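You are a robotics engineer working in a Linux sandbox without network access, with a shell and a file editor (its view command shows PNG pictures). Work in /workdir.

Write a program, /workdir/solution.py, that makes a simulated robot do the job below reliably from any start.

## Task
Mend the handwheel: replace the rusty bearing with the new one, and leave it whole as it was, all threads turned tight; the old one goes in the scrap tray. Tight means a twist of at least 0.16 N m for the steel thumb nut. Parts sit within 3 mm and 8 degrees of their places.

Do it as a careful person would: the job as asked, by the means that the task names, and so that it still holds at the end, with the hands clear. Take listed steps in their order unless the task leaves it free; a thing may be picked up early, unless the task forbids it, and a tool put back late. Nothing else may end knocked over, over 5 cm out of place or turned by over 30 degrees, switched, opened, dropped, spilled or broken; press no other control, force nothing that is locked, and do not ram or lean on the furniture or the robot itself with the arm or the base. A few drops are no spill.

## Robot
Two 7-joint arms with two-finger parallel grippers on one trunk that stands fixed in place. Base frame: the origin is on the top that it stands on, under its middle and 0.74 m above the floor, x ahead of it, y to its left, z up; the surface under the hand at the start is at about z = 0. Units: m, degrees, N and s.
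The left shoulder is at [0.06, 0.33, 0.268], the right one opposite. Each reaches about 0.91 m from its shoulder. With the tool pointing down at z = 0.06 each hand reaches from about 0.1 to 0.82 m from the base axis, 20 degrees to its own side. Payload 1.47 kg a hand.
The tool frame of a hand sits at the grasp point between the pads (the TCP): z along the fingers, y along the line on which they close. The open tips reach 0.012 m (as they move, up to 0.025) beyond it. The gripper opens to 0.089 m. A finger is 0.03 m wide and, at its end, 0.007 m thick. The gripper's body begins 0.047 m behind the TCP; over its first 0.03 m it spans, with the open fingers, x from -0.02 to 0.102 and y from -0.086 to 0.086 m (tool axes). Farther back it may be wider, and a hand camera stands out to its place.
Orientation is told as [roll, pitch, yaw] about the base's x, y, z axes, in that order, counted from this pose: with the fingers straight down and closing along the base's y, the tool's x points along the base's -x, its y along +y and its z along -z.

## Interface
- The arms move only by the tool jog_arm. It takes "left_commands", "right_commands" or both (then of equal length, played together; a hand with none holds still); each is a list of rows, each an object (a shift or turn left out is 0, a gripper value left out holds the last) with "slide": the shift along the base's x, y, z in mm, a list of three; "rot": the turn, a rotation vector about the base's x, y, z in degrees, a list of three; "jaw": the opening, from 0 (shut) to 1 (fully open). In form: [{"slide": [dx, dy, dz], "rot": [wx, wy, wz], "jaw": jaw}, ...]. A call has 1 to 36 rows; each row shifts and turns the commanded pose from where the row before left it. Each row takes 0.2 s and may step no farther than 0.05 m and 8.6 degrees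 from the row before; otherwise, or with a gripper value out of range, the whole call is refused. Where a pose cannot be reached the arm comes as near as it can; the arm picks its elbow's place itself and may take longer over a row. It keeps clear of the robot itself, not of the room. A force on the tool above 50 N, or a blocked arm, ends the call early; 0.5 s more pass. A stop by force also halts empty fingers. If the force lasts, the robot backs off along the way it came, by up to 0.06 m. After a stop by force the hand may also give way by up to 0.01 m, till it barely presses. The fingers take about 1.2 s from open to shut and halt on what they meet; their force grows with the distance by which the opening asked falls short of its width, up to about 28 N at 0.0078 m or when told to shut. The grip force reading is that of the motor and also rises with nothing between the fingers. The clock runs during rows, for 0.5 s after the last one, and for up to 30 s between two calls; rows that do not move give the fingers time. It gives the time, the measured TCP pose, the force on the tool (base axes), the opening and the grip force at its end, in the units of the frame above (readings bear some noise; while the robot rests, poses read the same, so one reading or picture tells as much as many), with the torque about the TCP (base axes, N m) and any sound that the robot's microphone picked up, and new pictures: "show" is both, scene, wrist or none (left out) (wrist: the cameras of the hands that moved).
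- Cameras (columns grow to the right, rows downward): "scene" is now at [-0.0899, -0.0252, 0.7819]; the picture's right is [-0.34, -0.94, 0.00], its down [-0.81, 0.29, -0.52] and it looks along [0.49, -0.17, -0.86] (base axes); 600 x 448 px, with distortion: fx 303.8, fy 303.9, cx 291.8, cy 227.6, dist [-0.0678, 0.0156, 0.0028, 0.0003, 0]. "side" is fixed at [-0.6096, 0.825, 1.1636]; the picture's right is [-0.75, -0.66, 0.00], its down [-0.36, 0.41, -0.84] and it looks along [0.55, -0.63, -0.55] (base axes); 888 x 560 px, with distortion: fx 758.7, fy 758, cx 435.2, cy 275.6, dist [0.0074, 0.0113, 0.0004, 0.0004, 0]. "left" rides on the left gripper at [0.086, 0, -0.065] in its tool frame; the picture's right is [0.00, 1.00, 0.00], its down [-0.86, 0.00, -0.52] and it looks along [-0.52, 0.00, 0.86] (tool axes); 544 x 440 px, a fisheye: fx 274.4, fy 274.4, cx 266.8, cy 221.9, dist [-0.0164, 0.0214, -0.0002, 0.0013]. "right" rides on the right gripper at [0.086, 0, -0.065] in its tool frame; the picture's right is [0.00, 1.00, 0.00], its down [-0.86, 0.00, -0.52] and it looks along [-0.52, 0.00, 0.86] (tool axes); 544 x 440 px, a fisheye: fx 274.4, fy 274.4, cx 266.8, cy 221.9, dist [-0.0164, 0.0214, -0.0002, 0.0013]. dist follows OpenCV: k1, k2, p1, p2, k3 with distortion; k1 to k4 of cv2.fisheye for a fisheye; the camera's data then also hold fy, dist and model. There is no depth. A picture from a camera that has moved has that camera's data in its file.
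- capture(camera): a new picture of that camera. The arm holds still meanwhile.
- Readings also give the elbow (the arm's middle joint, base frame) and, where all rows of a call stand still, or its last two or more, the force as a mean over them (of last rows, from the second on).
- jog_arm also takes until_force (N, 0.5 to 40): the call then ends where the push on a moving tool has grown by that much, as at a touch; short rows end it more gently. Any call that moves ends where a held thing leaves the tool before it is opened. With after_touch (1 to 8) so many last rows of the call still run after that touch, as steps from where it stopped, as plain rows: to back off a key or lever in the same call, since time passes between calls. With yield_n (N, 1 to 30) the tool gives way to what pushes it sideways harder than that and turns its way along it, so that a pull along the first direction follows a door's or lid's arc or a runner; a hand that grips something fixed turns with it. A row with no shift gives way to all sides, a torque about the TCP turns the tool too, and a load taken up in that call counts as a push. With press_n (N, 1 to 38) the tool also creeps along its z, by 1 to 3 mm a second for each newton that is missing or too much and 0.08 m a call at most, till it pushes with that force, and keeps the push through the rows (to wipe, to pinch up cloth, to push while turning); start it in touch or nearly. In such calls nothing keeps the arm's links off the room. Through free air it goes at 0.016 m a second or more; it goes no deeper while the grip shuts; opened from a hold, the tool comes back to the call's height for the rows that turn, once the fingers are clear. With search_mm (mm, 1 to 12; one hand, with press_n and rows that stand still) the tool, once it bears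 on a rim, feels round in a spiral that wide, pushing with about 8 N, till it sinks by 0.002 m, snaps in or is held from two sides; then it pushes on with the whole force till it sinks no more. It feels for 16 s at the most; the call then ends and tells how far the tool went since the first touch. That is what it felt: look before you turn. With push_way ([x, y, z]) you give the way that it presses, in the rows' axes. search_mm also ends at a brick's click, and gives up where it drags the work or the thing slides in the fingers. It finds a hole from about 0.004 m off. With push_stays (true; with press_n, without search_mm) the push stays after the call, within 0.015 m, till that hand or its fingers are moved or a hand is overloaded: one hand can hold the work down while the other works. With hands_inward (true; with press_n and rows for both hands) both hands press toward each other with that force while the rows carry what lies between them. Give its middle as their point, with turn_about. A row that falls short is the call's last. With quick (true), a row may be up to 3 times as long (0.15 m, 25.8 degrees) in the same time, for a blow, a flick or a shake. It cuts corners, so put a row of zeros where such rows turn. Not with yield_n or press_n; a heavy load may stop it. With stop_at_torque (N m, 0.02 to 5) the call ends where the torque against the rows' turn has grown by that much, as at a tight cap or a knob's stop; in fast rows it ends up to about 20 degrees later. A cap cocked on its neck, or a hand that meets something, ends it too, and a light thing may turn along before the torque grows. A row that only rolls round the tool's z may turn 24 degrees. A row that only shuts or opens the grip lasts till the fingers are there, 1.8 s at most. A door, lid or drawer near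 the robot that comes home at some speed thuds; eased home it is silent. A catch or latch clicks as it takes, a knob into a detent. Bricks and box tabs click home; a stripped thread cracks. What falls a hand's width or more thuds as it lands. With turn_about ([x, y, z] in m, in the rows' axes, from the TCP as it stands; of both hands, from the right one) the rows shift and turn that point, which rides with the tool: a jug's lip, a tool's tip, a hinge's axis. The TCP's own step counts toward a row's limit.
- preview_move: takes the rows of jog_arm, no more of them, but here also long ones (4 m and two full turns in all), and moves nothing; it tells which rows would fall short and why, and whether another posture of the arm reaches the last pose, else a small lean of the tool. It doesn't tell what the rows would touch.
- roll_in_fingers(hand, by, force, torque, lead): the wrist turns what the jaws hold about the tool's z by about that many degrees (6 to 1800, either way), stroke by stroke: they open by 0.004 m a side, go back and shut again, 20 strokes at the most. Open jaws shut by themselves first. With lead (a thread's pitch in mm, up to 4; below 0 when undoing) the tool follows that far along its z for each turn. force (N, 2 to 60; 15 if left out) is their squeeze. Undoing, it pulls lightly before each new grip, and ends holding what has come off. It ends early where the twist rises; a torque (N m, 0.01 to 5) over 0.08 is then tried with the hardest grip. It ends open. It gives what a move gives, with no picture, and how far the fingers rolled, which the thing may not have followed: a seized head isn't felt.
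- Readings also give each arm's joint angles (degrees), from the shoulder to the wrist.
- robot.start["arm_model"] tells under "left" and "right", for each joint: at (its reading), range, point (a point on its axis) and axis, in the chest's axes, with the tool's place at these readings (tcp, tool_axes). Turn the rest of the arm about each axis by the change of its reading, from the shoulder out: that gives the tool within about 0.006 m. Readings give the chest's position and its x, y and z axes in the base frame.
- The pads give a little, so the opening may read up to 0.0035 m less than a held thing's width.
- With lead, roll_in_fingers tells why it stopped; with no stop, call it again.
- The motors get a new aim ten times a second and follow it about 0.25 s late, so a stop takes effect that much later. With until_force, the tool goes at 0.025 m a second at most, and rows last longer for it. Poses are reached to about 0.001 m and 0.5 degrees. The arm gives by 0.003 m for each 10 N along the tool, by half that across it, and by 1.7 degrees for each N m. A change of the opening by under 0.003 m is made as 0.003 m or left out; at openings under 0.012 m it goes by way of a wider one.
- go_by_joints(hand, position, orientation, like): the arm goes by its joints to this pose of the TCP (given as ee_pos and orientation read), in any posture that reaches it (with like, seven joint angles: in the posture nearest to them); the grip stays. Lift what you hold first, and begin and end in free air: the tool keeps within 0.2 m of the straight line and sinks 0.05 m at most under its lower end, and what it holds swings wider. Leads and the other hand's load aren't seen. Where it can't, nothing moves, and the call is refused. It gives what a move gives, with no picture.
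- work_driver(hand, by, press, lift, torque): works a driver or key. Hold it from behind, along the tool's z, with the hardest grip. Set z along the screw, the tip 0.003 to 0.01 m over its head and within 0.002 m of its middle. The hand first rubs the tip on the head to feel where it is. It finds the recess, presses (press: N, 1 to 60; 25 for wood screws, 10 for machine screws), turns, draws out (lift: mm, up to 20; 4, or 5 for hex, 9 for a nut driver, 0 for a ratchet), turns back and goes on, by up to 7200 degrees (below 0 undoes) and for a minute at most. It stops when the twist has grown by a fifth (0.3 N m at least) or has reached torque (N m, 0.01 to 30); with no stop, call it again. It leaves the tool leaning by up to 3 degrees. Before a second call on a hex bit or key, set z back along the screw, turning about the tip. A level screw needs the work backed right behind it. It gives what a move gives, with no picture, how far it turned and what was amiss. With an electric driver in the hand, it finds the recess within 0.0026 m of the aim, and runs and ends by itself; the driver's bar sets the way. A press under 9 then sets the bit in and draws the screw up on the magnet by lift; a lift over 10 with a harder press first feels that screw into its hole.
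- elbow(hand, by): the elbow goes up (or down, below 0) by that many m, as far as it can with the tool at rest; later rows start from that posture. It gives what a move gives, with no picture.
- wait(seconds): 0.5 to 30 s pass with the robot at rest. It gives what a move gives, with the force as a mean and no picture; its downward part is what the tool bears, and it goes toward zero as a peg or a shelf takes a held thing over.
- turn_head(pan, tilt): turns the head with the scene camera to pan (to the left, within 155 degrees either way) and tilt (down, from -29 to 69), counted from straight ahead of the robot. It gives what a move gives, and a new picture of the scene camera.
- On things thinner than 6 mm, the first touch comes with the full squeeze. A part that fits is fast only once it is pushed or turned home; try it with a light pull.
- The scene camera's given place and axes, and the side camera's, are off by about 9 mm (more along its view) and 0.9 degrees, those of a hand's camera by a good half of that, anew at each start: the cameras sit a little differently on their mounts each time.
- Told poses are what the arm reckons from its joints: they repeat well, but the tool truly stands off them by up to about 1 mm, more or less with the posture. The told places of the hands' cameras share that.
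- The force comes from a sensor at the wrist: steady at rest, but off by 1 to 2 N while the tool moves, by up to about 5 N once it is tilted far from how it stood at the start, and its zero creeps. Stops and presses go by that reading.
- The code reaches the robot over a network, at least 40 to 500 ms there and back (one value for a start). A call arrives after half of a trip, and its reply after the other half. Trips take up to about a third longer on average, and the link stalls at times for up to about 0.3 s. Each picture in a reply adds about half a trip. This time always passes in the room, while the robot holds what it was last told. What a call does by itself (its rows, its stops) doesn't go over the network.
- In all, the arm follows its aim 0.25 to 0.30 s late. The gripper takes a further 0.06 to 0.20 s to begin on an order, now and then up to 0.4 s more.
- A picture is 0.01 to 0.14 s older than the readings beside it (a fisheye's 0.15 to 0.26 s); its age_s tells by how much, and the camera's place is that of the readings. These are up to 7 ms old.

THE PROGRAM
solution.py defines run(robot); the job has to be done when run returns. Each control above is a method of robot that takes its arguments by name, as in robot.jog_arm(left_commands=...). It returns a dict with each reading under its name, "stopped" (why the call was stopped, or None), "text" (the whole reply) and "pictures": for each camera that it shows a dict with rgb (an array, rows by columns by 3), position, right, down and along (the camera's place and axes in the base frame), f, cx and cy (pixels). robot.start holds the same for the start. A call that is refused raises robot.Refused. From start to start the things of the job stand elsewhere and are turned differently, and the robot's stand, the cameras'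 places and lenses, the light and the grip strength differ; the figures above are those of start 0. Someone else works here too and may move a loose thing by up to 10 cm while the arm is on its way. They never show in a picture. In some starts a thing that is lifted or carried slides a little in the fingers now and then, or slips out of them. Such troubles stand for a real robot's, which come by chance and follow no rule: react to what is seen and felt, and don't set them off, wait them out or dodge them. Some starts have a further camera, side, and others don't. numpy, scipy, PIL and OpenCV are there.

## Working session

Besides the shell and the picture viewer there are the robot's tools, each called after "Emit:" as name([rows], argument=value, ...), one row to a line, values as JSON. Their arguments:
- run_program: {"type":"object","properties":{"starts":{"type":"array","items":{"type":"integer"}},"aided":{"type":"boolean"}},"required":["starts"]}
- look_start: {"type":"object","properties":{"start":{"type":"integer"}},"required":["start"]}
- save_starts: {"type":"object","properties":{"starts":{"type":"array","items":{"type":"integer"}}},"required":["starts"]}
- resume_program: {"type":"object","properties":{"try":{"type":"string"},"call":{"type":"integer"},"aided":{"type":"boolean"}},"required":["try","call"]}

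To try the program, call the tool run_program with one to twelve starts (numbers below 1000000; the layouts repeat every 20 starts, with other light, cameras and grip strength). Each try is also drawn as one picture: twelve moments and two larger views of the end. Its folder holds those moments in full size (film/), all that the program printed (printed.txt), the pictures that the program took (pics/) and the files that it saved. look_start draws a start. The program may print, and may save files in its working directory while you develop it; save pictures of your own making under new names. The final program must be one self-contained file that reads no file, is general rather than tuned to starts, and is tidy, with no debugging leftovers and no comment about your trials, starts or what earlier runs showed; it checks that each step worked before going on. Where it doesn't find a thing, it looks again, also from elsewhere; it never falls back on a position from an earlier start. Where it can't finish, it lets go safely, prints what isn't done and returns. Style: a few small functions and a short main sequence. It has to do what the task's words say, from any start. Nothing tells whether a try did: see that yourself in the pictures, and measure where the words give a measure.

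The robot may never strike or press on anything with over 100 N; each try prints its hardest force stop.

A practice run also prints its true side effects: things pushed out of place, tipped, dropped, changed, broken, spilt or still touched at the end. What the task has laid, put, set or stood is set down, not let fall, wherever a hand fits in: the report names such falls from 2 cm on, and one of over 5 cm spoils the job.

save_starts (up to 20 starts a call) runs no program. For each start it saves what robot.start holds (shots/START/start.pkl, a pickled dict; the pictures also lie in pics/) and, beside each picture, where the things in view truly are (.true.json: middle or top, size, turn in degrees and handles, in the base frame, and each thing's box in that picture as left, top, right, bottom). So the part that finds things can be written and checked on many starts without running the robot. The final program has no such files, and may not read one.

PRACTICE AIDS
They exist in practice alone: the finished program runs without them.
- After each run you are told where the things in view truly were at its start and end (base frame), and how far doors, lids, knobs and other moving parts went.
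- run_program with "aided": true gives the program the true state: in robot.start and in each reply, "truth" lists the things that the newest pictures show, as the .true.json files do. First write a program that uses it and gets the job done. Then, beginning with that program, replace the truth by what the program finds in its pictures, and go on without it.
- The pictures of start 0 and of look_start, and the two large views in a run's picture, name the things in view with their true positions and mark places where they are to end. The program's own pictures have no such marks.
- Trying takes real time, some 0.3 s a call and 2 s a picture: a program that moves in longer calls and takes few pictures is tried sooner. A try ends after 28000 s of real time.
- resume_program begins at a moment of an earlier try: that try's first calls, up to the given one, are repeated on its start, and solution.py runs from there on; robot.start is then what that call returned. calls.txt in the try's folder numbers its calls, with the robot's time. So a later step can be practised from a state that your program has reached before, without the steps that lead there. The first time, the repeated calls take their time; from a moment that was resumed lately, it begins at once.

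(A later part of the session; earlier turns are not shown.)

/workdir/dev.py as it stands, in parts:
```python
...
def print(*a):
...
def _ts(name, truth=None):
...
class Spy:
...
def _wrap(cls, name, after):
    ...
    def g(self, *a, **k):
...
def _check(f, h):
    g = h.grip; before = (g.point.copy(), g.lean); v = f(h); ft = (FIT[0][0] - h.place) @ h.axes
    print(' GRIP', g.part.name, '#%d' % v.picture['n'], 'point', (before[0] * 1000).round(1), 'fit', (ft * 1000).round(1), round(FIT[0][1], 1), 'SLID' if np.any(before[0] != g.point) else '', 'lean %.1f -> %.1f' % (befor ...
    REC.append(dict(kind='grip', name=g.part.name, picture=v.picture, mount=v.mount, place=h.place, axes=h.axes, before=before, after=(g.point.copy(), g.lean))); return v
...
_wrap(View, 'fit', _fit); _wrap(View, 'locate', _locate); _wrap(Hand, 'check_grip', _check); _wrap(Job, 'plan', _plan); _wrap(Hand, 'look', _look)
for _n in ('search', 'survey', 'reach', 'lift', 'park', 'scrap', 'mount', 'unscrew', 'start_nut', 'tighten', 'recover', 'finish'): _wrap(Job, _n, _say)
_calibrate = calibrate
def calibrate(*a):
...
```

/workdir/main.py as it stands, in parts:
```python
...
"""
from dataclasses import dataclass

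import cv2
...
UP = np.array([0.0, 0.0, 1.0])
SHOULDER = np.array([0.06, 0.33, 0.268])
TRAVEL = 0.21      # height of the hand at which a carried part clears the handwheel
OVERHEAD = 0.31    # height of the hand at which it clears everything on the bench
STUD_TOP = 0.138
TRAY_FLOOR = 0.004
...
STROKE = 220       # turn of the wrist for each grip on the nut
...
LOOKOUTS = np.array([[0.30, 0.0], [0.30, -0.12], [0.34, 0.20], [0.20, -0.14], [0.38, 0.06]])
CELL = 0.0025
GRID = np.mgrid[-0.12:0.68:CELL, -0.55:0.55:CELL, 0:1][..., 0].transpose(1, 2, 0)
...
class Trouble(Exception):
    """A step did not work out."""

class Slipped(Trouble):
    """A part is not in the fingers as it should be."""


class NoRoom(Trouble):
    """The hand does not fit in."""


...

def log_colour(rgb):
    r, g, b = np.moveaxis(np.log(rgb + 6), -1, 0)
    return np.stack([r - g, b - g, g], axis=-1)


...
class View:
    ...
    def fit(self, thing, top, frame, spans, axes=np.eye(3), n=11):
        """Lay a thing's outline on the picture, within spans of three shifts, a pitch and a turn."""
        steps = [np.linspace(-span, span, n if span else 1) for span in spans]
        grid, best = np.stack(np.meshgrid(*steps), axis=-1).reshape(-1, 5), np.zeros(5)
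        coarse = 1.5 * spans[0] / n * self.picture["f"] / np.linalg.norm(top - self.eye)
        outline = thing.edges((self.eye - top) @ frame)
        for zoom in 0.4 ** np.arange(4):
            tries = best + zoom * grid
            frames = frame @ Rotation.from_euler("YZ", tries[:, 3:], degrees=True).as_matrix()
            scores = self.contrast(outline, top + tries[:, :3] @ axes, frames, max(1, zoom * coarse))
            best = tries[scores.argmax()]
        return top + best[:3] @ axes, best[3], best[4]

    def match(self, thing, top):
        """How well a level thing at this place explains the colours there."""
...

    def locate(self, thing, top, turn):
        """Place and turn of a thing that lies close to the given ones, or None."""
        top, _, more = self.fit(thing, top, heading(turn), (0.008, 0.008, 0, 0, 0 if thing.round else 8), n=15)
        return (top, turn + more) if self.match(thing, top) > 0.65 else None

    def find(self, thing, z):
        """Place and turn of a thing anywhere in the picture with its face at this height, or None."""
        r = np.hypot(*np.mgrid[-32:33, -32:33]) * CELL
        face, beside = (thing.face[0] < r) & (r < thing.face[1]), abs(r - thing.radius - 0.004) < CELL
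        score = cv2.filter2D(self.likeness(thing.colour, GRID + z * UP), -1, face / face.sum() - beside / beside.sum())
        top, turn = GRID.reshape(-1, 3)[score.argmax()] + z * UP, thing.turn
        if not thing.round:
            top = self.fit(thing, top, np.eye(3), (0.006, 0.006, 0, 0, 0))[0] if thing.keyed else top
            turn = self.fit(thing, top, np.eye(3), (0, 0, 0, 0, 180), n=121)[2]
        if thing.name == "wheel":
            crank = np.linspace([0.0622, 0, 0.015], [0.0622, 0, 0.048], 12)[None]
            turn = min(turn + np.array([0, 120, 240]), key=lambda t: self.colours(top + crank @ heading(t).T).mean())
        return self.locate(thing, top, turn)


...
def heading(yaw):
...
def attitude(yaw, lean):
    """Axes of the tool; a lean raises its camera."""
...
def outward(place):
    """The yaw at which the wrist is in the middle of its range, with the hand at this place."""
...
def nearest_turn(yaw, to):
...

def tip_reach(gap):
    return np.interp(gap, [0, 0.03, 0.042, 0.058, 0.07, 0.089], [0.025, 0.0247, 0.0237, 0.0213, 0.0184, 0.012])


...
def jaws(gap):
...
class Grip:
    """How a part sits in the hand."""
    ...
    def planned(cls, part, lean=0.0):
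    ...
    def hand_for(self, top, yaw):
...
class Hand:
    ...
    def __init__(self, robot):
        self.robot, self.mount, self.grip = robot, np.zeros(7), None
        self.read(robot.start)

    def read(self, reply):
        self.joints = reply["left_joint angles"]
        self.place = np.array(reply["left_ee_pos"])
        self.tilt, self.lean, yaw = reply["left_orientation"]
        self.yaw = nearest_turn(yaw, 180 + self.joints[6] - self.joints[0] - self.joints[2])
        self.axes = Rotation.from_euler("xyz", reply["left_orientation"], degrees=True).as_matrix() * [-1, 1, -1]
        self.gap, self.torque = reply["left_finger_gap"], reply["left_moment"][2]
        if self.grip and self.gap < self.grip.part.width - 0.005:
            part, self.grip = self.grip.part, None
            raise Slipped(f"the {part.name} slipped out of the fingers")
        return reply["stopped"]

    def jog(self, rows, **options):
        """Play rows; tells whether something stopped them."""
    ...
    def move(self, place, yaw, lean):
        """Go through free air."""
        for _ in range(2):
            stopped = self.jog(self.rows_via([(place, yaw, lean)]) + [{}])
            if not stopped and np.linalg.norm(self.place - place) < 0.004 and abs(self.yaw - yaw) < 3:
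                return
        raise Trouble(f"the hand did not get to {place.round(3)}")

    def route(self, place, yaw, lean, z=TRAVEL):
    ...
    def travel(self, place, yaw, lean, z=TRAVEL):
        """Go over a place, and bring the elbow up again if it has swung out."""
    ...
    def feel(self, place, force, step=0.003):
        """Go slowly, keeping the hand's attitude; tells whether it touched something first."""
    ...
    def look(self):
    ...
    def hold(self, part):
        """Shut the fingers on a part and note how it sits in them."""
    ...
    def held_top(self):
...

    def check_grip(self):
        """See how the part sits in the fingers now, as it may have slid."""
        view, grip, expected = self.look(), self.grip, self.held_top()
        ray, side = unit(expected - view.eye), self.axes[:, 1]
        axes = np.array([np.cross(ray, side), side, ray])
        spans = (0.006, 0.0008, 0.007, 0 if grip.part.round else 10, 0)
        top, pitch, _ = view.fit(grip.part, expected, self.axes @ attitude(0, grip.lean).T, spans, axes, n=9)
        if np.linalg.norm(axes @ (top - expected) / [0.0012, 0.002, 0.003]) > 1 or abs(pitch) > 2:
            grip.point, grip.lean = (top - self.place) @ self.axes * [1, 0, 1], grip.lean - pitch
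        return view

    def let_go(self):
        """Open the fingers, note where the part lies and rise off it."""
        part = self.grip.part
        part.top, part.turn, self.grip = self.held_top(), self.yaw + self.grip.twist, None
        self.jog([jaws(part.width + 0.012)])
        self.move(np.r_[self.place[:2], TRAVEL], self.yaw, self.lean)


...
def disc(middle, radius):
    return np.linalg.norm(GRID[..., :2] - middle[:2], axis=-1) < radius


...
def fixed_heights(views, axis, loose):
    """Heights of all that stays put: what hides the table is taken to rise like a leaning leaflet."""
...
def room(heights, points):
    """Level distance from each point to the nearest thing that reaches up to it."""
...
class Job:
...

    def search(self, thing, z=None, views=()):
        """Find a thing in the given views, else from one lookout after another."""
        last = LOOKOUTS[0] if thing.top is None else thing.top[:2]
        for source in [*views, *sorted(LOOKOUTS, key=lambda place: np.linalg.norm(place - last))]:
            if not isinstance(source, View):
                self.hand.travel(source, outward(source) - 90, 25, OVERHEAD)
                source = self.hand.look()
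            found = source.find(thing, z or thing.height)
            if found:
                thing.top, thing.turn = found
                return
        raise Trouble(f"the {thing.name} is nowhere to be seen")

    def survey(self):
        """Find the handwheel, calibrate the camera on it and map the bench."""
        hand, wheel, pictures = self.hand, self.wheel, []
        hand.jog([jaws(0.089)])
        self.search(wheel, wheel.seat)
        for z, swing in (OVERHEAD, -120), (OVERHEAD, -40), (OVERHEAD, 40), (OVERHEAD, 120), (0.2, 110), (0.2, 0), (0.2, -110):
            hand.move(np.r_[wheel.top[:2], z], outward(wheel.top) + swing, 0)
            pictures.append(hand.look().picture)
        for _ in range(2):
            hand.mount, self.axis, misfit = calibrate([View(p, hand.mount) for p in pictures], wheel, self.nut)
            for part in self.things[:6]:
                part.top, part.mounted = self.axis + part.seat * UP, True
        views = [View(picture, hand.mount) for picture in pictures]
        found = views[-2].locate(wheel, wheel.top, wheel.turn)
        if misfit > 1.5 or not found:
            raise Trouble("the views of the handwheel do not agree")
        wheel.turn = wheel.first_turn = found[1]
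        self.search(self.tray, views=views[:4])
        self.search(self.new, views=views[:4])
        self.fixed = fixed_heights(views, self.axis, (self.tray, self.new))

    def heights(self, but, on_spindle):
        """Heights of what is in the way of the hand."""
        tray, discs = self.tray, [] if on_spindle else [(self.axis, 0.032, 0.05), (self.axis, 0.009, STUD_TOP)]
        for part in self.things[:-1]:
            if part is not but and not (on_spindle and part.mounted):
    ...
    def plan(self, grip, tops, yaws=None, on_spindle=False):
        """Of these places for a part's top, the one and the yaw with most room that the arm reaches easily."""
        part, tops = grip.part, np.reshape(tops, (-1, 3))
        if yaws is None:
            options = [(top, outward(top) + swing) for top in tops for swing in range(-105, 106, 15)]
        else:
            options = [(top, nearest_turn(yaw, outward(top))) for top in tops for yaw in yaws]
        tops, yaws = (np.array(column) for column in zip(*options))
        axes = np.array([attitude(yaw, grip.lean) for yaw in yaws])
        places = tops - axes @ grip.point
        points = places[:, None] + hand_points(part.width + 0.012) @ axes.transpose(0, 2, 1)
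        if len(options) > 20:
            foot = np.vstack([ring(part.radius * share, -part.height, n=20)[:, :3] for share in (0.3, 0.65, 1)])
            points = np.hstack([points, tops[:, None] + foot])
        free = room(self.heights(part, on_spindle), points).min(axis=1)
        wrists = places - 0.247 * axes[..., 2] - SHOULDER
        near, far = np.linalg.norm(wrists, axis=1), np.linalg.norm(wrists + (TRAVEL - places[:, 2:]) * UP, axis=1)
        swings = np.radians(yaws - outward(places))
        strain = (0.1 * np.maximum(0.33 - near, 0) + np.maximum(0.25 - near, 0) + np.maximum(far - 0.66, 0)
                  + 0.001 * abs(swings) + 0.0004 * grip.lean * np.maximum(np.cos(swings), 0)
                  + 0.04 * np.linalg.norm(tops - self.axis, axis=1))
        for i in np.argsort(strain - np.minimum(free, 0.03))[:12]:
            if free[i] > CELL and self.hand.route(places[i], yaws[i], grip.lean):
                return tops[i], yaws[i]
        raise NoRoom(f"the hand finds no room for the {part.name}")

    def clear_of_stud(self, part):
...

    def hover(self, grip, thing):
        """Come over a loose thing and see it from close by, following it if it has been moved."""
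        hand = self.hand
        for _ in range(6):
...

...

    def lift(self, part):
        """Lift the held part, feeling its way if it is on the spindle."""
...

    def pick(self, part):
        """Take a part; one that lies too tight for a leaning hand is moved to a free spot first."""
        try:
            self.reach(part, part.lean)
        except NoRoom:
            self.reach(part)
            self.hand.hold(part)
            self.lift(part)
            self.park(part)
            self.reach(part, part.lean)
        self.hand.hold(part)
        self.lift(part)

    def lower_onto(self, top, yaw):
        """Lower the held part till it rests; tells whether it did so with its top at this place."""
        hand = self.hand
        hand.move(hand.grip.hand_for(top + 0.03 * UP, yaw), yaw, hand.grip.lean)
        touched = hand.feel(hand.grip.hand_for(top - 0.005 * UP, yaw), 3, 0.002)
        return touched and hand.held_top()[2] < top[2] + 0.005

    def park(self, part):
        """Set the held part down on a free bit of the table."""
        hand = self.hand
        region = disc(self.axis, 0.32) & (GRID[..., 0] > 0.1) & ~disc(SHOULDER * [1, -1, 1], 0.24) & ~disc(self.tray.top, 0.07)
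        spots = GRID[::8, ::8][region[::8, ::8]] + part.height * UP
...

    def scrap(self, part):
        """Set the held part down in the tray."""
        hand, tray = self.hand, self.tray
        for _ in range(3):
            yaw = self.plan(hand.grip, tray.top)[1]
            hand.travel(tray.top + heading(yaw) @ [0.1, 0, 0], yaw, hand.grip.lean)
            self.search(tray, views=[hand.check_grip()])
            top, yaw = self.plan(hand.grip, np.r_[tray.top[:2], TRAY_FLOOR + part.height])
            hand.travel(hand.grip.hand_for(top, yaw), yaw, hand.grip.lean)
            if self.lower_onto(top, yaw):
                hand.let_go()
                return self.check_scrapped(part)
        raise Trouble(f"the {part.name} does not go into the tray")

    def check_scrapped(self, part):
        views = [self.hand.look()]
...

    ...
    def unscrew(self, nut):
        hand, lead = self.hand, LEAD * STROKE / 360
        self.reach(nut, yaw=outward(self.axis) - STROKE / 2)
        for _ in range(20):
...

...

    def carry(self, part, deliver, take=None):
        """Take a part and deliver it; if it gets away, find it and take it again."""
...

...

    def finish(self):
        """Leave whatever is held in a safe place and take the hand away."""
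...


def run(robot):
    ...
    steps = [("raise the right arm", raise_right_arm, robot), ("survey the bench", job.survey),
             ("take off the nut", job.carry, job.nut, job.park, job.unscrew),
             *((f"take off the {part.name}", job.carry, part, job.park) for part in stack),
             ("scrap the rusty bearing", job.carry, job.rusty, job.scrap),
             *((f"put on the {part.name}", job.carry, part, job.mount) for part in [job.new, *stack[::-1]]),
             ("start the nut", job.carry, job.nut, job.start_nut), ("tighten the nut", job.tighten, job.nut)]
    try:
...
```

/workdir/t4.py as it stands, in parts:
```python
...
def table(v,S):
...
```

View /workdir/v/a.png

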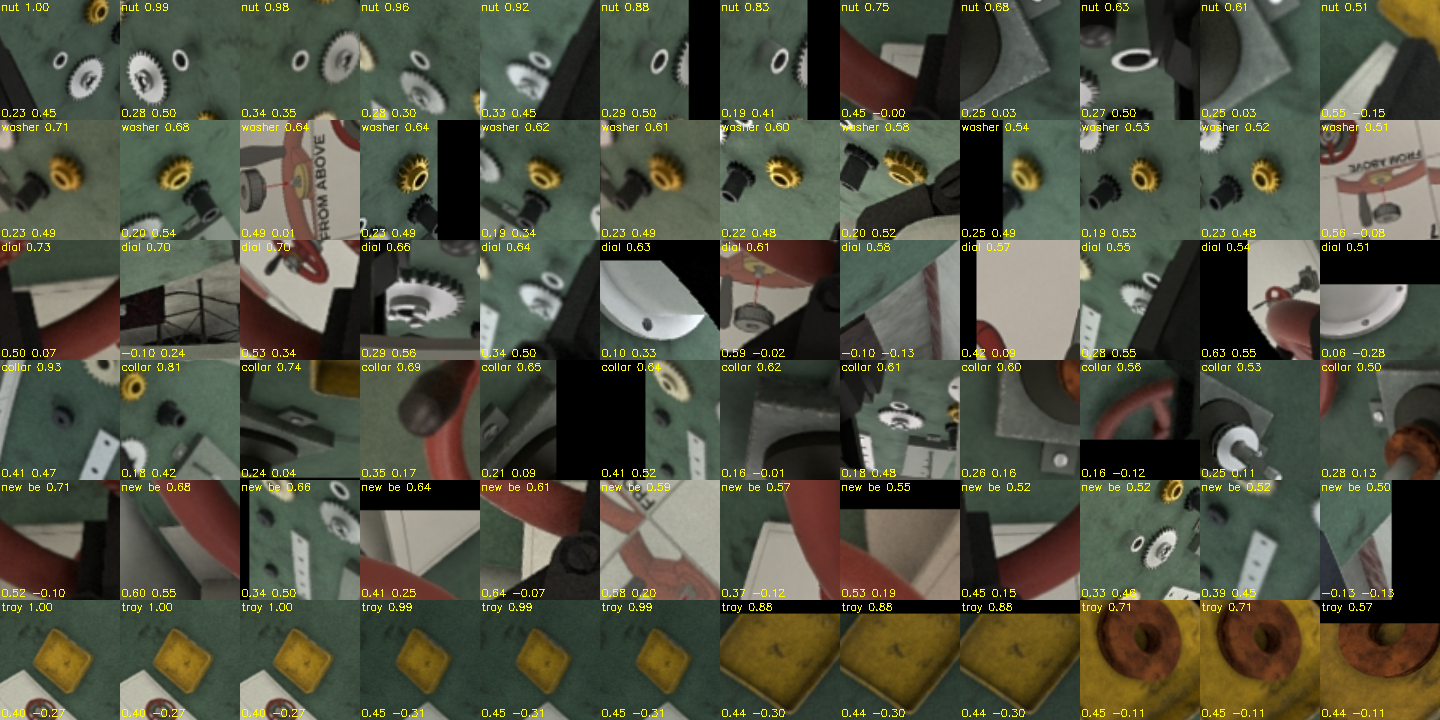

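```bash
cd /workdir && python - <<'EOF'
s=open('main.py').read()
def rep(a,b,n=1):
    global s
    assert s.count(a)==n,(s.count(a),a)
    s=s.replace(a,b)
def between(a,b,new):
    global s
    i=s.index(a); j=s.index(b,i); s=s[:i]+new+s[j:]

between('class Slipped(Trouble):','class NoRoom','''class Mishap(Trouble):
    """Something that is worth another try."""


''')
s=s.replace('Slipped','Mishap')
rep('''SHOULDER = np.array([0.06, 0.33, 0.268])
''','''SHOULDER = np.array([0.06, 0.33, 0.268])
RIGHT_SHOULDER = SHOULDER * [1, -1, 1]
''')
rep('''def log_colour(rgb):''','''def apart(a, b):
    """Level distance between places."""
    return np.linalg.norm(a[..., :2] - b[..., :2], axis=-1)


def log_colour(rgb):''')
rep("coarse = 1.5 * spans[0] / n","coarse = 1.5 * max(spans[:3]) / n")
rep("self.match(thing, top) > 0.65 else None","self.match(thing, top) > 0.55 else None")
rep('''    def find(self, thing, z):
        """Place and turn of a thing anywhere in the picture with its face at this height, or None."""''','''    def find(self, thing, z, region):
        """Place and turn of a thing anywhere in a region with its face at this height, or None."""''')
rep("GRID.reshape(-1, 3)[score.argmax()] + z * UP, thing.turn","GRID[region][score[region].argmax()] + z * UP, thing.turn")
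rep('''        self.robot, self.mount, self.grip = robot, np.zeros(7), None
''','''        self.robot, self.mount, self.grip, self.shunned = robot, np.zeros(7), None, []
''')
rep('''            part, self.grip = self.grip.part, None
            raise''','''            part = self.grip.part
            part.top, self.grip = self.held_top(), None
            raise''')
rep('''        raise Trouble(f"the hand did not get to {place.round(3)}")
''','''        self.shun(place, yaw)

    def shun(self, place, yaw):
        """Give up on a pose, and keep away from it from now on."""
        self.shunned.append((place, yaw))
        raise Mishap(f"the hand did not get to {place.round(3)}")
''')
between('    def check_grip(self):','    def let_go(self):','''    def check_grip(self):
        """See how the part sits in the fingers now, as it may have slid down or sagged."""
        view, grip = self.look(), self.grip
        spans = (0.006 * abs(self.axes[2, 0]) * (abs(grip.lean) > 15), 0, 0.008, 0 if grip.part.round else 10, 0)
        frame = self.axes @ attitude(0, grip.lean).T
        top, pitch, _ = view.fit(grip.part, self.held_top(), frame, spans, frame.T)
        grip.point = (top - self.place) @ self.axes
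        grip.lean -= pitch if abs(pitch) > 2 else 0
        return view

''')
rep("    return np.linalg.norm(GRID[..., :2] - middle[:2], axis=-1) < radius","    return apart(GRID, middle) < radius")
between('    def search(self, thing','    def survey(self):','''    def lookouts(self, place):
        """Views of the bench from one lookout after another, the nearest to a place first."""
        for swing in -90, 90:
            for lookout in LOOKOUTS[np.argsort(apart(LOOKOUTS, place))]:
                with suppress(NoRoom):
                    self.hand.travel(lookout, outward(lookout) + swing, 25, OVERHEAD)
                    yield self.hand.look()

    def search(self, thing, z=None, views=()):
        """Find a thing in the given views or from the lookouts, where nothing else is known to be."""
        last, reach = (LOOKOUTS[0], 0.45) if thing.top is None else (thing.top, 0.3)
        region = disc(last, reach)
        if self.fixed is not None and thing is not self.tray:
            region &= room(self.heights(thing, True), GRID) > min(thing.radius, 0.02) - 0.005
        for view in chain(views, self.lookouts(last)):
            found = view.find(thing, z or thing.height, region)
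            if found:
                thing.top, thing.turn = found
                return
        raise Trouble(f"the {thing.name} is nowhere to be seen")

    def sight(self, thing):
        """See a loose thing from where the hand is; tells whether it still was about where it had been."""
        view = self.hand.look()
        found = view.locate(thing, thing.top, thing.turn)
        if found:
            thing.top, thing.turn = found
        else:
            self.search(thing, views=[view])
        return bool(found)

    def on_spindle(self, part):
        """Look for a part along the spindle and note how it sits; tells whether it is there."""
        self.hand.travel(self.axis, outward(self.axis) - 90, 0)
        view = self.hand.look()
        tops = self.axis + np.arange(part.seat, STUD_TOP + part.height, 0.002)[:, None] * UP
        top = max(tops, key=lambda top: view.match(part, top))
        top, _, turn = view.fit(part, top, heading(part.first_turn), (0, 0, 0.005, 0, 0 if part.round else 45), n=31)
        if view.match(part, top) < 0.6:
            return False
        part.top, part.turn = top, part.first_turn + turn
        return True

''')
rep('''        self.fixed = fixed_heights(views, self.axis, (self.tray, self.new))
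''','''        self.fixed = fixed_heights(views, self.axis, (self.tray, self.new))
        grip = Grip.planned(self.rusty, self.rusty.lean)
        top, yaw = self.plan(grip, self.tray.top + 0.02 * UP)
        hand.travel(grip.hand_for(top, yaw), yaw, grip.lean)
        self.search(self.tray, views=[hand.look()])
''')
between("        wrists = places - 0.247","        for i in np.argsort(strain",'''        cost = strain(places, yaws, grip.lean) + 0.04 * apart(tops, self.axis) - np.minimum(free, 0.03)
        for place, yaw in self.hand.shunned:
            cost += 0.03 * (apart(places, place) < 0.04) * (abs(yaws - yaw) < 35)
''')
rep("np.argsort(strain - np.minimum(free, 0.03))[:12]:\n            if free[i] > CELL and self.hand.route","np.argsort(cost + (free <= CELL))[:12]:\n            if free[i] > CELL and self.hand.route")
rep('''def tip_reach(gap):''','''def strain(places, yaws, lean):
    """How awkward poses are: the wrist close to either shoulder or far out, twisted or folded."""
    wrists = places - 0.247 * np.array([attitude(yaw, lean)[:, 2] for yaw in yaws])
    near = np.linalg.norm(wrists - SHOULDER, axis=1)
    far = np.linalg.norm(wrists + (TRAVEL - places[:, 2:]) * UP - SHOULDER, axis=1)
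    swings = np.radians(yaws - outward(places))
    return np.maximum(0, [0.1 * (0.33 - near), 0.25 - near, far - 0.66, 0.3 * (0.28 - apart(wrists, RIGHT_SHOULDER)),
                          0.001 * abs(swings), 0.0004 * lean * np.cos(swings)]).sum(axis=0)


def tip_reach(gap):''')
between("    def hover(self, grip","    def lift(self, part):",'''    def hover(self, grip, part):
        """Come over a loose part and see it from close by, following it if it has been moved."""
        hand = self.hand
        for _ in range(6):
            yaw = self.plan(grip, part.top, None if part.round else [part.turn])[1]
            hand.travel(grip.hand_for(part.top, yaw), yaw, grip.lean)
            if self.sight(part):
                hand.move(grip.hand_for(part.top + 0.04 * UP, yaw), yaw, grip.lean)
                if self.sight(part):
                    return yaw if part.round else nearest_turn(part.turn, yaw)
        raise Trouble(f"the {part.name} is not where it seems to be")

    def reach(self, part, lean=0.0, yaws=None):
        """Bring the open fingers round a part."""
        hand, grip = self.hand, Grip.planned(part, lean)
        hand.jog([jaws(part.width + 0.016)])
        if part.mounted:
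            yaw = self.plan(grip, part.top, yaws if part.round else [part.turn], on_spindle=True)[1]
            hand.travel(grip.hand_for(part.top, yaw), yaw, lean)
        else:
            yaw = self.hover(grip, part)
        above = self.clear_of_stud(part) if part.mounted else part.top + 0.012 * UP
        hand.move(grip.hand_for(above + part.depth * UP, yaw), yaw, lean)
        place = grip.hand_for(part.top, yaw)
        hand.feel(place + 0.006 * UP, 5, 0.005) or hand.feel(place, 4)
        if hand.place[2] > place[2] + 0.003:
            hand.shun(place, yaw)

''')
between("    def pick(self, part):","    def lower_onto",'''    def pick(self, part):
        """Take a part; one that lies too tight for the right lean is moved to a free spot first."""
        if part is self.nut and part.mounted:
            return self.unscrew(part)
        for lean in part.lean, 0, -20, part.lean:
            try:
                self.reach(part, lean)
            except NoRoom:
                continue
            self.hand.hold(part)
            self.lift(part)
            if lean == part.lean:
                return
            self.park(part)
            raise Mishap(f"the {part.name} had to be moved first")
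        raise NoRoom(f"the hand finds no room round the {part.name}")

'''.replace("part.lean, 0, -20, part.lean","dict.fromkeys([part.lean, 0, -20])"))
rep("~disc(SHOULDER * [1, -1, 1], 0.24)","~disc(RIGHT_SHOULDER, 0.24)")
between("    def scrap(self, part):","    def check_scrapped",'''    def scrap(self, part):
        """Set the held part down in the tray."""
        hand, tray = self.hand, self.tray
        for _ in range(3):
            top, yaw = self.plan(hand.grip, np.r_[tray.top[:2], TRAY_FLOOR + part.height])
            hand.travel(hand.grip.hand_for(top, yaw), yaw, hand.grip.lean)
            if hand.check_grip().match(tray, tray.top) > 0.2 and self.lower_onto(top, yaw):
                hand.let_go()
                return self.check_scrapped(part)
            self.search(tray)
        raise Trouble(f"the {part.name} does not go into the tray")

''')
rep("self.reach(nut, yaw=outward(self.axis) - STROKE / 2)","self.reach(nut, yaws=[outward(self.axis) - STROKE / 2])")
between("    def carry(self, part","    def finish(self):",'''    def carry(self, part, deliver):
        """Take a part and deliver it; if it gets away, find it and take it again."""
        for _ in range(8):
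            try:
                if not self.hand.grip:
                    self.pick(part)
                return deliver(part)
            except Mishap as mishap:
                print(f"Trying again: {mishap}.")
                if not self.hand.grip:
                    self.recover(part)
            except NoRoom:
                if self.hand.grip or part.mounted or not self.wheel.mounted:
                    raise
                self.fetch_from_under_wheel(part)
        raise Trouble(f"the {part.name} keeps getting away")

    def recover(self, part):
        """Find a part that has got away: it is on the spindle or on the table."""
        self.hand.jog([jaws(part.width + 0.016)])
        part.mounted = apart(part.top, self.axis) < 0.03 and self.on_spindle(part)
        if not part.mounted:
            self.search(part)

    def fetch_from_under_wheel(self, part):
        above = [other for other in (self.washer, self.wheel) if other.mounted]
        for other in *above, part:
            self.carry(other, self.park)
        for other in reversed(above):
            self.carry(other, self.mount)

    def inspect(self):
        """See that the nut is right down and the wheel turned as it was."""
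        for part in self.nut, self.wheel:
            if not self.on_spindle(part) or part.top[2] > part.seat + 0.003 or abs(part.turn - part.first_turn) > 8:
                raise Trouble(f"the {part.name} does not sit as it did")

''')
rep('''             ("take off the nut", job.carry, job.nut, job.park, job.unscrew),
             *((f"take off the {part.name}", job.carry, part, job.park) for part in stack),''','''             *((f"take off the {part.name}", job.carry, part, job.park) for part in [job.nut, *stack]),''')
rep('''("tighten the nut", job.tighten, job.nut)]''','''("tighten the nut", job.tighten, job.nut),
             ("inspect the handwheel", job.inspect)]''')
rep('''from dataclasses import dataclass
''','''from contextlib import suppress
from dataclasses import dataclass
from itertools import chain
''')
open('main.py','w').write(s)

d=open('dev.py').read()
d=d.replace("'recover', 'finish')","'recover', 'finish', 'inspect', 'fetch_from_under_wheel')")
d=d.replace("'SLID' if np.any(before[0] != g.point) else ''","'SLID' if np.linalg.norm(before[0] - g.point) > 0.002 else ''")
d=d.replace("_calibrate = calibrate","""def _onsp(f, j, part):
    r = f(j, part); print(' ONSPINDLE', part.name, r, part.top, round(float(part.turn - part.first_turn), 1), _ts(part.name)); return r
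_wrap(Job, 'on_spindle', _onsp)
_calibrate = calibrate""")
open('dev.py','w').write(d)
EOF
cat main.py dev.py > solution.py; python -c "import main"; grep -n "def pick" -A22 main.py
```

```text
621:    def pick(self, part):
622-        """Take a part; one that lies too tight for the right lean is moved to a free spot first."""
623-        if part is self.nut and part.mounted:
624-            return self.unscrew(part)
625-        for lean in dict.fromkeys([part.lean, 0, -20]):
626-            try:
627-                self.reach(part, lean)
628-            except NoRoom:
629-                continue
630-            self.hand.hold(part)
631-            self.lift(part)
632-            if lean == part.lean:
633-                return
634-            self.park(part)
635-            raise Mishap(f"the {part.name} had to be moved first")
636-        raise NoRoom(f"the hand finds no room round the {part.name}")
637-
638-    def lower_onto(self, top, yaw):
639-        """Lower the held part till it rests; tells whether it did so with its top at this place."""
640-        hand = self.hand
641-        hand.move(hand.grip.hand_for(top + 0.03 * UP, yaw), yaw, hand.grip.lean)
642-        touched = hand.feel(hand.grip.hand_for(top - 0.005 * UP, yaw), 3, 0.002)
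643-        return touched and hand.held_top()[2] < top[2] + 0.005
```

```bash
cd /workdir && sed -i 's/spans = (0.006 \* abs(self.axes\[2, 0\]) \* (abs(grip.lean) > 15), 0, 0.008/spans = (0.003 if grip.lean > 15 else 0, 0, 0.008/' main.py && grep -n "spans = (0.003" main.py && cat main.py dev.py > solution.py
```

```text
410:        spans = (0.003 if grip.lean > 15 else 0, 0, 0.008, 0 if grip.part.round else 10, 0)
```

Emit:
run_program(starts=[1,4,7,13,14,15,17,19,20,22,23,25], aided=true)

```text
start 1: the program ran to its end; ended at 599 s after 438 calls; force stops 0; side effects: none; picture: runs/014_start1/film.png
truly, at the start (base frame, m): new bearing middle [0.222, -0.287, 0.007], turned -160.0 degrees; graduated dial middle [0.232, -0.08, 0.086], turned -90.0 degrees; red handwheel middle [0.232, -0.08, 0.13], turned -90.0 degrees; brass washer middle [0.232, -0.08, 0.125], turned -90.0 degrees; steel thumb nut middle [0.232, -0.08, 0.136], turned -90.0 degrees; rusty bearing middle [0.232, -0.08, 0.057], turned -90.0 degrees; scrap tray top [0.402, -0.27, 0.004], turned 90.0 degrees; scrap tray middle [0.402, -0.27, 0.012], turned -90.0 degrees; handwheel leaflet middle [0.583, -0.143, 0.133], turned -93.0 degrees
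truly, at the end (base frame, m): new bearing middle [0.232, -0.08, 0.057], turned -112.0 degrees; graduated dial middle [0.232, -0.08, 0.086], turned -91.0 degrees; red handwheel middle [0.379, -0.082, 0.036], turned -125.0 degrees; brass washer middle [0.232, -0.08, 0.123], turned -99.0 degrees; steel thumb nut middle [0.377, -0.132, 0.009], turned -152.0 degrees; rusty bearing middle [0.403, -0.271, 0.011], turned 67.0 degrees; scrap tray top [0.402, -0.27, 0.004], turned 90.0 degrees; scrap tray middle [0.402, -0.27, 0.012], turned -90.0 degrees; handwheel leaflet middle [0.583, -0.143, 0.133], turned -93.0 degrees
Trying again: the new bearing had to be moved first.
Trying again: the washer slipped out of the fingers.
Stopped: the nut is not where it seems to be. Not done: start the nut, tighten the nut, inspect the handwheel.

start 4: the program ran to its end; ended at 629 s after 363 calls; force stops 0; side effects: none; picture: runs/014_start4/film.png
truly, at the start (base frame, m): new bearing middle [0.092, -0.037, 0.007], turned -113.0 degrees; graduated dial middle [0.232, 0.12, 0.086], turned -90.0 degrees; red handwheel middle [0.232, 0.12, 0.13], turned -90.0 degrees; brass washer middle [0.232, 0.12, 0.125], turned -90.0 degrees; steel thumb nut middle [0.232, 0.12, 0.136], turned -90.0 degrees; rusty bearing middle [0.232, 0.12, 0.057], turned -90.0 degrees; scrap tray top [0.257, -0.097, 0.004], turned 34.0 degrees; scrap tray middle [0.257, -0.097, 0.012], turned -146.0 degrees; handwheel leaflet middle [0.482, 0.126, 0.133], turned -85.0 degrees
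truly, at the end (base frame, m): new bearing middle [0.232, 0.12, 0.057], turned -80.0 degrees; graduated dial middle [0.232, 0.12, 0.086], turned -92.0 degrees; red handwheel middle [0.232, 0.12, 0.13], turned -91.0 degrees; brass washer middle [0.231, 0.119, 0.125], turned -95.0 degrees; steel thumb nut middle [0.232, 0.12, 0.136], turned -42.0 degrees; rusty bearing middle [0.258, -0.099, 0.011], turned 16.0 degrees; scrap tray top [0.257, -0.097, 0.004], turned 34.0 degrees; handwheel leaflet middle [0.482, 0.126, 0.133], turned -85.0 degrees; scrap tray middle [0.257, -0.097, 0.012], turned -146.0 degrees

start 7: the program ran to its end; ended at 658 s after 376 calls; force stops 0; side effects: none; picture: runs/014_start7/film.png
truly, at the start (base frame, m): new bearing middle [0.218, -0.161, 0.007], turned -73.0 degrees; graduated dial middle [0.232, 0.12, 0.086], turned -90.0 degrees; red handwheel middle [0.232, 0.12, 0.13], turned -90.0 degrees; brass washer middle [0.232, 0.12, 0.125], turned -90.0 degrees; steel thumb nut middle [0.232, 0.12, 0.136], turned -90.0 degrees; rusty bearing middle [0.232, 0.12, 0.057], turned -90.0 degrees; scrap tray top [0.402, -0.07, 0.004], turned 90.0 degrees; handwheel leaflet middle [0.524, 0.23, 0.133], turned -102.0 degrees; scrap tray middle [0.402, -0.07, 0.012], turned -90.0 degrees
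truly, at the end (base frame, m): new bearing middle [0.232, 0.12, 0.057], turned -98.0 degrees; graduated dial middle [0.232, 0.12, 0.086], turned -91.0 degrees; red handwheel middle [0.232, 0.12, 0.13], turned -89.0 degrees; brass washer middle [0.232, 0.12, 0.125], turned -94.0 degrees; steel thumb nut middle [0.232, 0.12, 0.136], turned -48.0 degrees; rusty bearing middle [0.403, -0.07, 0.011], turned 76.0 degrees; scrap tray top [0.402, -0.07, 0.004], turned 90.0 degrees; handwheel leaflet middle [0.524, 0.23, 0.133], turned -102.0 degrees; scrap tray middle [0.402, -0.07, 0.012], turned -90.0 degrees

start 13: the program ran to its end; ended at 637 s after 360 calls; force stops 0; side effects: none; picture: runs/014_start13/film.png
truly, at the start (base frame, m): new bearing middle [0.386, -0.128, 0.007], turned -171.0 degrees; graduated dial middle [0.282, -0.03, 0.086], turned -90.0 degrees; red handwheel middle [0.282, -0.03, 0.13], turned -90.0 degrees; brass washer middle [0.282, -0.03, 0.125], turned -90.0 degrees; steel thumb nut middle [0.282, -0.03, 0.136], turned -90.0 degrees; rusty bearing middle [0.282, -0.03, 0.057], turned -90.0 degrees; scrap tray top [0.231, -0.184, 0.004], turned 85.0 degrees; handwheel leaflet middle [0.589, 0.053, 0.133], turned -85.0 degrees; scrap tray middle [0.231, -0.184, 0.012], turned -95.0 degrees
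truly, at the end (base frame, m): new bearing middle [0.282, -0.03, 0.057], turned 170.0 degrees; graduated dial middle [0.282, -0.03, 0.086], turned -90.0 degrees; red handwheel middle [0.282, -0.03, 0.13], turned -91.0 degrees; brass washer middle [0.283, -0.03, 0.125], turned -104.0 degrees; steel thumb nut middle [0.282, -0.03, 0.136], turned -48.0 degrees; rusty bearing middle [0.231, -0.184, 0.011], turned -118.0 degrees; scrap tray top [0.231, -0.184, 0.004], turned 85.0 degrees; scrap tray middle [0.231, -0.184, 0.012], turned -95.0 degrees; handwheel leaflet middle [0.589, 0.053, 0.133], turned -85.0 degrees

start 14: the program ran to its end; ended at 611 s after 367 calls; force stops 0; side effects: none; picture: runs/014_start14/film.png
truly, at the start (base frame, m): new bearing middle [0.129, -0.178, 0.007], turned -120.0 degrees; graduated dial middle [0.132, 0.02, 0.086], turned -90.0 degrees; red handwheel middle [0.132, 0.02, 0.13], turned -90.0 degrees; brass washer middle [0.132, 0.02, 0.125], turned -90.0 degrees; steel thumb nut middle [0.132, 0.02, 0.136], turned -90.0 degrees; rusty bearing middle [0.132, 0.02, 0.057], turned -90.0 degrees; scrap tray top [0.302, -0.17, 0.004], turned 90.0 degrees; handwheel leaflet middle [0.48, -0.01, 0.133], turned -94.0 degrees; scrap tray middle [0.302, -0.17, 0.012], turned -90.0 degrees
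truly, at the end (base frame, m): new bearing middle [0.132, 0.02, 0.057], turned -130.0 degrees; graduated dial middle [0.132, 0.02, 0.086], turned -91.0 degrees; red handwheel middle [0.132, 0.02, 0.13], turned -90.0 degrees; brass washer middle [0.133, 0.019, 0.125], turned -91.0 degrees; steel thumb nut middle [0.132, 0.02, 0.136], turned -45.0 degrees; rusty bearing middle [0.302, -0.171, 0.011], turned 72.0 degrees; scrap tray top [0.302, -0.17, 0.004], turned 90.0 degrees; scrap tray middle [0.302, -0.17, 0.012], turned -90.0 degrees; handwheel leaflet middle [0.48, -0.01, 0.133], turned -94.0 degrees

start 15: the program ran to its end; ended at 557 s after 336 calls; force stops 0; side effects: none; picture: runs/014_start15/film.png
truly, at the start (base frame, m): new bearing middle [0.339, 0.042, 0.007], turned 160.0 degrees; graduated dial middle [0.232, 0.12, 0.086], turned -90.0 degrees; red handwheel middle [0.232, 0.12, 0.13], turned -90.0 degrees; brass washer middle [0.232, 0.12, 0.125], turned -90.0 degrees; steel thumb nut middle [0.232, 0.12, 0.136], turned -90.0 degrees; rusty bearing middle [0.232, 0.12, 0.057], turned -90.0 degrees; scrap tray top [0.22, -0.091, 0.004], turned -24.0 degrees; handwheel leaflet middle [0.538, 0.019, 0.133], turned -79.0 degrees; scrap tray middle [0.22, -0.091, 0.012], turned 156.0 degrees
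truly, at the end (base frame, m): new bearing middle [0.232, 0.12, 0.057], turned -53.0 degrees; graduated dial middle [0.232, 0.12, 0.086], turned -90.0 degrees; red handwheel middle [0.232, 0.12, 0.13], turned -90.0 degrees; brass washer middle [0.119, -0.031, 0.003], turned -75.0 degrees; steel thumb nut middle [0.339, -0.03, 0.009], turned -159.0 degrees; rusty bearing middle [0.219, -0.091, 0.011], turned -48.0 degrees; scrap tray top [0.22, -0.091, 0.004], turned -24.0 degrees; scrap tray middle [0.22, -0.091, 0.012], turned 156.0 degrees; handwheel leaflet middle [0.538, 0.019, 0.133], turned -79.0 degrees
Stopped: the washer is not where it seems to be. Not done: put on the washer, start the nut, tighten the nut, inspect the handwheel.

start 17: the program ran to its end; ended at 690 s after 392 calls; force stops 0; side effects: none; picture: runs/014_start17/film.png
truly, at the start (base frame, m): new bearing middle [0.338, -0.041, 0.007], turned 91.0 degrees; graduated dial middle [0.282, 0.07, 0.086], turned -90.0 degrees; red handwheel middle [0.282, 0.07, 0.13], turned -90.0 degrees; brass washer middle [0.282, 0.07, 0.125], turned -90.0 degrees; steel thumb nut middle [0.282, 0.07, 0.136], turned -90.0 degrees; rusty bearing middle [0.282, 0.07, 0.057], turned -90.0 degrees; scrap tray top [0.452, -0.12, 0.004], turned 90.0 degrees; handwheel leaflet middle [0.586, 0.186, 0.133], turned -104.0 degrees; scrap tray middle [0.452, -0.12, 0.012], turned -90.0 degrees
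truly, at the end (base frame, m): new bearing middle [0.282, 0.07, 0.057], turned -97.0 degrees; graduated dial middle [0.282, 0.07, 0.086], turned -91.0 degrees; red handwheel middle [0.282, 0.07, 0.13], turned -90.0 degrees; brass washer middle [0.283, 0.07, 0.125], turned -92.0 degrees; steel thumb nut middle [0.282, 0.07, 0.136], turned -42.0 degrees; rusty bearing middle [0.453, -0.119, 0.011], turned 60.0 degrees; scrap tray top [0.452, -0.12, 0.004], turned 90.0 degrees; handwheel leaflet middle [0.586, 0.186, 0.133], turned -104.0 degrees; scrap tray middle [0.452, -0.12, 0.012], turned -90.0 degrees
Trying again: the wheel slipped out of the fingers.
Trying again: the collar slipped out of the fingers.

start 19: the program ran to its end; ended at 629 s after 364 calls; force stops 0; side effects: none; picture: runs/014_start19/film.png
truly, at the start (base frame, m): new bearing middle [0.283, -0.035, 0.007], turned 108.0 degrees; black collar middle [0.282, 0.07, 0.07], turned -90.0 degrees; graduated dial middle [0.282, 0.07, 0.086], turned -90.0 degrees; red handwheel middle [0.282, 0.07, 0.13], turned -90.0 degrees; brass washer middle [0.282, 0.07, 0.125], turned -90.0 degrees; steel thumb nut middle [0.282, 0.07, 0.136], turned -90.0 degrees; rusty bearing middle [0.282, 0.07, 0.057], turned -90.0 degrees; scrap tray top [0.452, -0.12, 0.004], turned 90.0 degrees; scrap tray middle [0.452, -0.12, 0.012], turned -90.0 degrees; handwheel leaflet middle [0.515, 0.183, 0.133], turned -100.0 degrees
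truly, at the end (base frame, m): new bearing middle [0.282, 0.07, 0.057], turned -79.0 degrees; black collar middle [0.282, 0.07, 0.07], turned -105.0 degrees; graduated dial middle [0.282, 0.07, 0.086], turned -93.0 degrees; red handwheel middle [0.282, 0.07, 0.13], turned -89.0 degrees; brass washer middle [0.282, 0.069, 0.125], turned -101.0 degrees; steel thumb nut middle [0.282, 0.07, 0.136], turned -49.0 degrees; rusty bearing middle [0.452, -0.121, 0.011], turned 45.0 degrees; scrap tray top [0.452, -0.12, 0.004], turned 90.0 degrees; handwheel leaflet middle [0.515, 0.183, 0.133], turned -100.0 degrees; scrap tray middle [0.452, -0.12, 0.012], turned -90.0 degrees

start 20: the program ran to its end; ended at 618 s after 359 calls; force stops 0; side effects: none; picture: runs/014_start20/film.png
truly, at the start (base frame, m): new bearing middle [0.209, -0.346, 0.007], turned 44.0 degrees; graduated dial middle [0.282, -0.13, 0.086], turned -90.0 degrees; red handwheel middle [0.282, -0.13, 0.13], turned -90.0 degrees; brass washer middle [0.282, -0.13, 0.125], turned -90.0 degrees; steel thumb nut middle [0.282, -0.13, 0.136], turned -90.0 degrees; rusty bearing middle [0.282, -0.13, 0.057], turned -90.0 degrees; scrap tray top [0.452, -0.32, 0.004], turned 90.0 degrees; scrap tray middle [0.452, -0.32, 0.012], turned -90.0 degrees; handwheel leaflet middle [0.617, -0.058, 0.133], turned -91.0 degrees
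truly, at the end (base frame, m): new bearing middle [0.282, -0.13, 0.057], turned 28.0 degrees; graduated dial middle [0.282, -0.13, 0.086], turned -90.0 degrees; red handwheel middle [0.282, -0.13, 0.13], turned -90.0 degrees; brass washer middle [0.282, -0.13, 0.125], turned -92.0 degrees; steel thumb nut middle [0.282, -0.13, 0.136], turned -53.0 degrees; rusty bearing middle [0.452, -0.321, 0.011], turned 51.0 degrees; scrap tray top [0.452, -0.32, 0.004], turned 90.0 degrees; scrap tray middle [0.452, -0.32, 0.012], turned -90.0 degrees; handwheel leaflet middle [0.617, -0.058, 0.133], turned -91.0 degrees

start 22: the program ran to its end; ended at 730 s after 359 calls; force stops 0; side effects: none; picture: runs/014_start22/film.png
truly, at the start (base frame, m): new bearing middle [0.364, -0.016, 0.007], turned 108.0 degrees; graduated dial middle [0.282, 0.07, 0.086], turned -90.0 degrees; red handwheel middle [0.282, 0.07, 0.13], turned -90.0 degrees; brass washer middle [0.282, 0.07, 0.125], turned -90.0 degrees; steel thumb nut middle [0.282, 0.07, 0.136], turned -90.0 degrees; rusty bearing middle [0.282, 0.07, 0.057], turned -90.0 degrees; scrap tray top [0.452, -0.12, 0.004], turned 90.0 degrees; handwheel leaflet middle [0.548, 0.182, 0.133], turned -89.0 degrees; scrap tray middle [0.452, -0.12, 0.012], turned -90.0 degrees; short spacer middle [0.332, 0.445, 0.012], turned -90.0 degrees; brass gear middle [0.242, 0.46, 0.012], turned -90.0 degrees
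truly, at the end (base frame, m): new bearing middle [0.282, 0.07, 0.057], turned -72.0 degrees; graduated dial middle [0.282, 0.07, 0.086], turned -92.0 degrees; red handwheel middle [0.282, 0.07, 0.13], turned -90.0 degrees; brass washer middle [0.282, 0.07, 0.125], turned -91.0 degrees; steel thumb nut middle [0.282, 0.07, 0.136], turned -46.0 degrees; rusty bearing middle [0.452, -0.121, 0.011], turned 45.0 degrees; scrap tray top [0.452, -0.12, 0.004], turned 90.0 degrees; handwheel leaflet middle [0.548, 0.182, 0.133], turned -89.0 degrees; scrap tray middle [0.452, -0.12, 0.012], turned -90.0 degrees

start 23: the program ran to its end; ended at 625 s after 361 calls; force stops 0; side effects: none; picture: runs/014_start23/film.png
truly, at the start (base frame, m): new bearing middle [0.267, 0.02, 0.007], turned -111.0 degrees; graduated dial middle [0.232, 0.12, 0.086], turned -90.0 degrees; red handwheel middle [0.232, 0.12, 0.13], turned -90.0 degrees; brass washer middle [0.232, 0.12, 0.125], turned -90.0 degrees; steel thumb nut middle [0.232, 0.12, 0.136], turned -90.0 degrees; rusty bearing middle [0.232, 0.12, 0.057], turned -90.0 degrees; scrap tray top [0.171, -0.125, 0.004], turned -2.0 degrees; handwheel leaflet middle [0.473, 0.061, 0.133], turned -95.0 degrees; scrap tray middle [0.171, -0.125, 0.012], turned 178.0 degrees
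truly, at the end (base frame, m): new bearing middle [0.232, 0.12, 0.057], turned 59.0 degrees; graduated dial middle [0.232, 0.12, 0.086], turned -94.0 degrees; red handwheel middle [0.232, 0.12, 0.13], turned -90.0 degrees; brass washer middle [0.232, 0.12, 0.125], turned -95.0 degrees; steel thumb nut middle [0.232, 0.12, 0.136], turned -40.0 degrees; rusty bearing middle [0.171, -0.125, 0.011], turned -26.0 degrees; scrap tray top [0.171, -0.125, 0.004], turned -2.0 degrees; handwheel leaflet middle [0.473, 0.061, 0.133], turned -95.0 degrees; scrap tray middle [0.171, -0.125, 0.012], turned 178.0 degrees

start 25: the program ran to its end; ended at 342 s after 186 calls; force stops 0; side effects: none; picture: runs/014_start25/film.png
truly, at the start (base frame, m): new bearing middle [0.297, -0.096, 0.007], turned 38.0 degrees; graduated dial middle [0.232, -0.03, 0.086], turned -90.0 degrees; red handwheel middle [0.232, -0.03, 0.13], turned -90.0 degrees; brass washer middle [0.232, -0.03, 0.125], turned -90.0 degrees; steel thumb nut middle [0.232, -0.03, 0.136], turned -90.0 degrees; rusty bearing middle [0.232, -0.03, 0.057], turned -90.0 degrees; scrap tray top [0.402, -0.22, 0.004], turned 90.0 degrees; scrap tray middle [0.402, -0.22, 0.012], turned -90.0 degrees; handwheel leaflet middle [0.573, -0.137, 0.133], turned -91.0 degrees
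truly, at the end (base frame, m): new bearing middle [0.297, -0.096, 0.007], turned 38.0 degrees; black collar middle [0.122, -0.051, 0.006], turned -62.0 degrees; graduated dial middle [0.38, -0.03, 0.01], turned -104.0 degrees; red handwheel middle [0.42, 0.17, 0.034], turned 66.0 degrees; brass washer middle [0.36, 0.05, 0.003], turned -69.0 degrees; steel thumb nut middle [0.321, 0.11, 0.009], turned -143.0 degrees; rusty bearing middle [0.403, -0.22, 0.011], turned 51.0 degrees; scrap tray top [0.402, -0.22, 0.004], turned 90.0 degrees; handwheel leaflet middle [0.573, -0.137, 0.133], turned -91.0 degrees; scrap tray middle [0.402, -0.22, 0.012], turned -90.0 degrees
Stopped: the hand finds no room round the new bearing. Not done: put on the new bearing, put on the collar, put on the dial, put on the wheel, put on the washer, start the nut, tighten the nut, inspect the handwheel.
```

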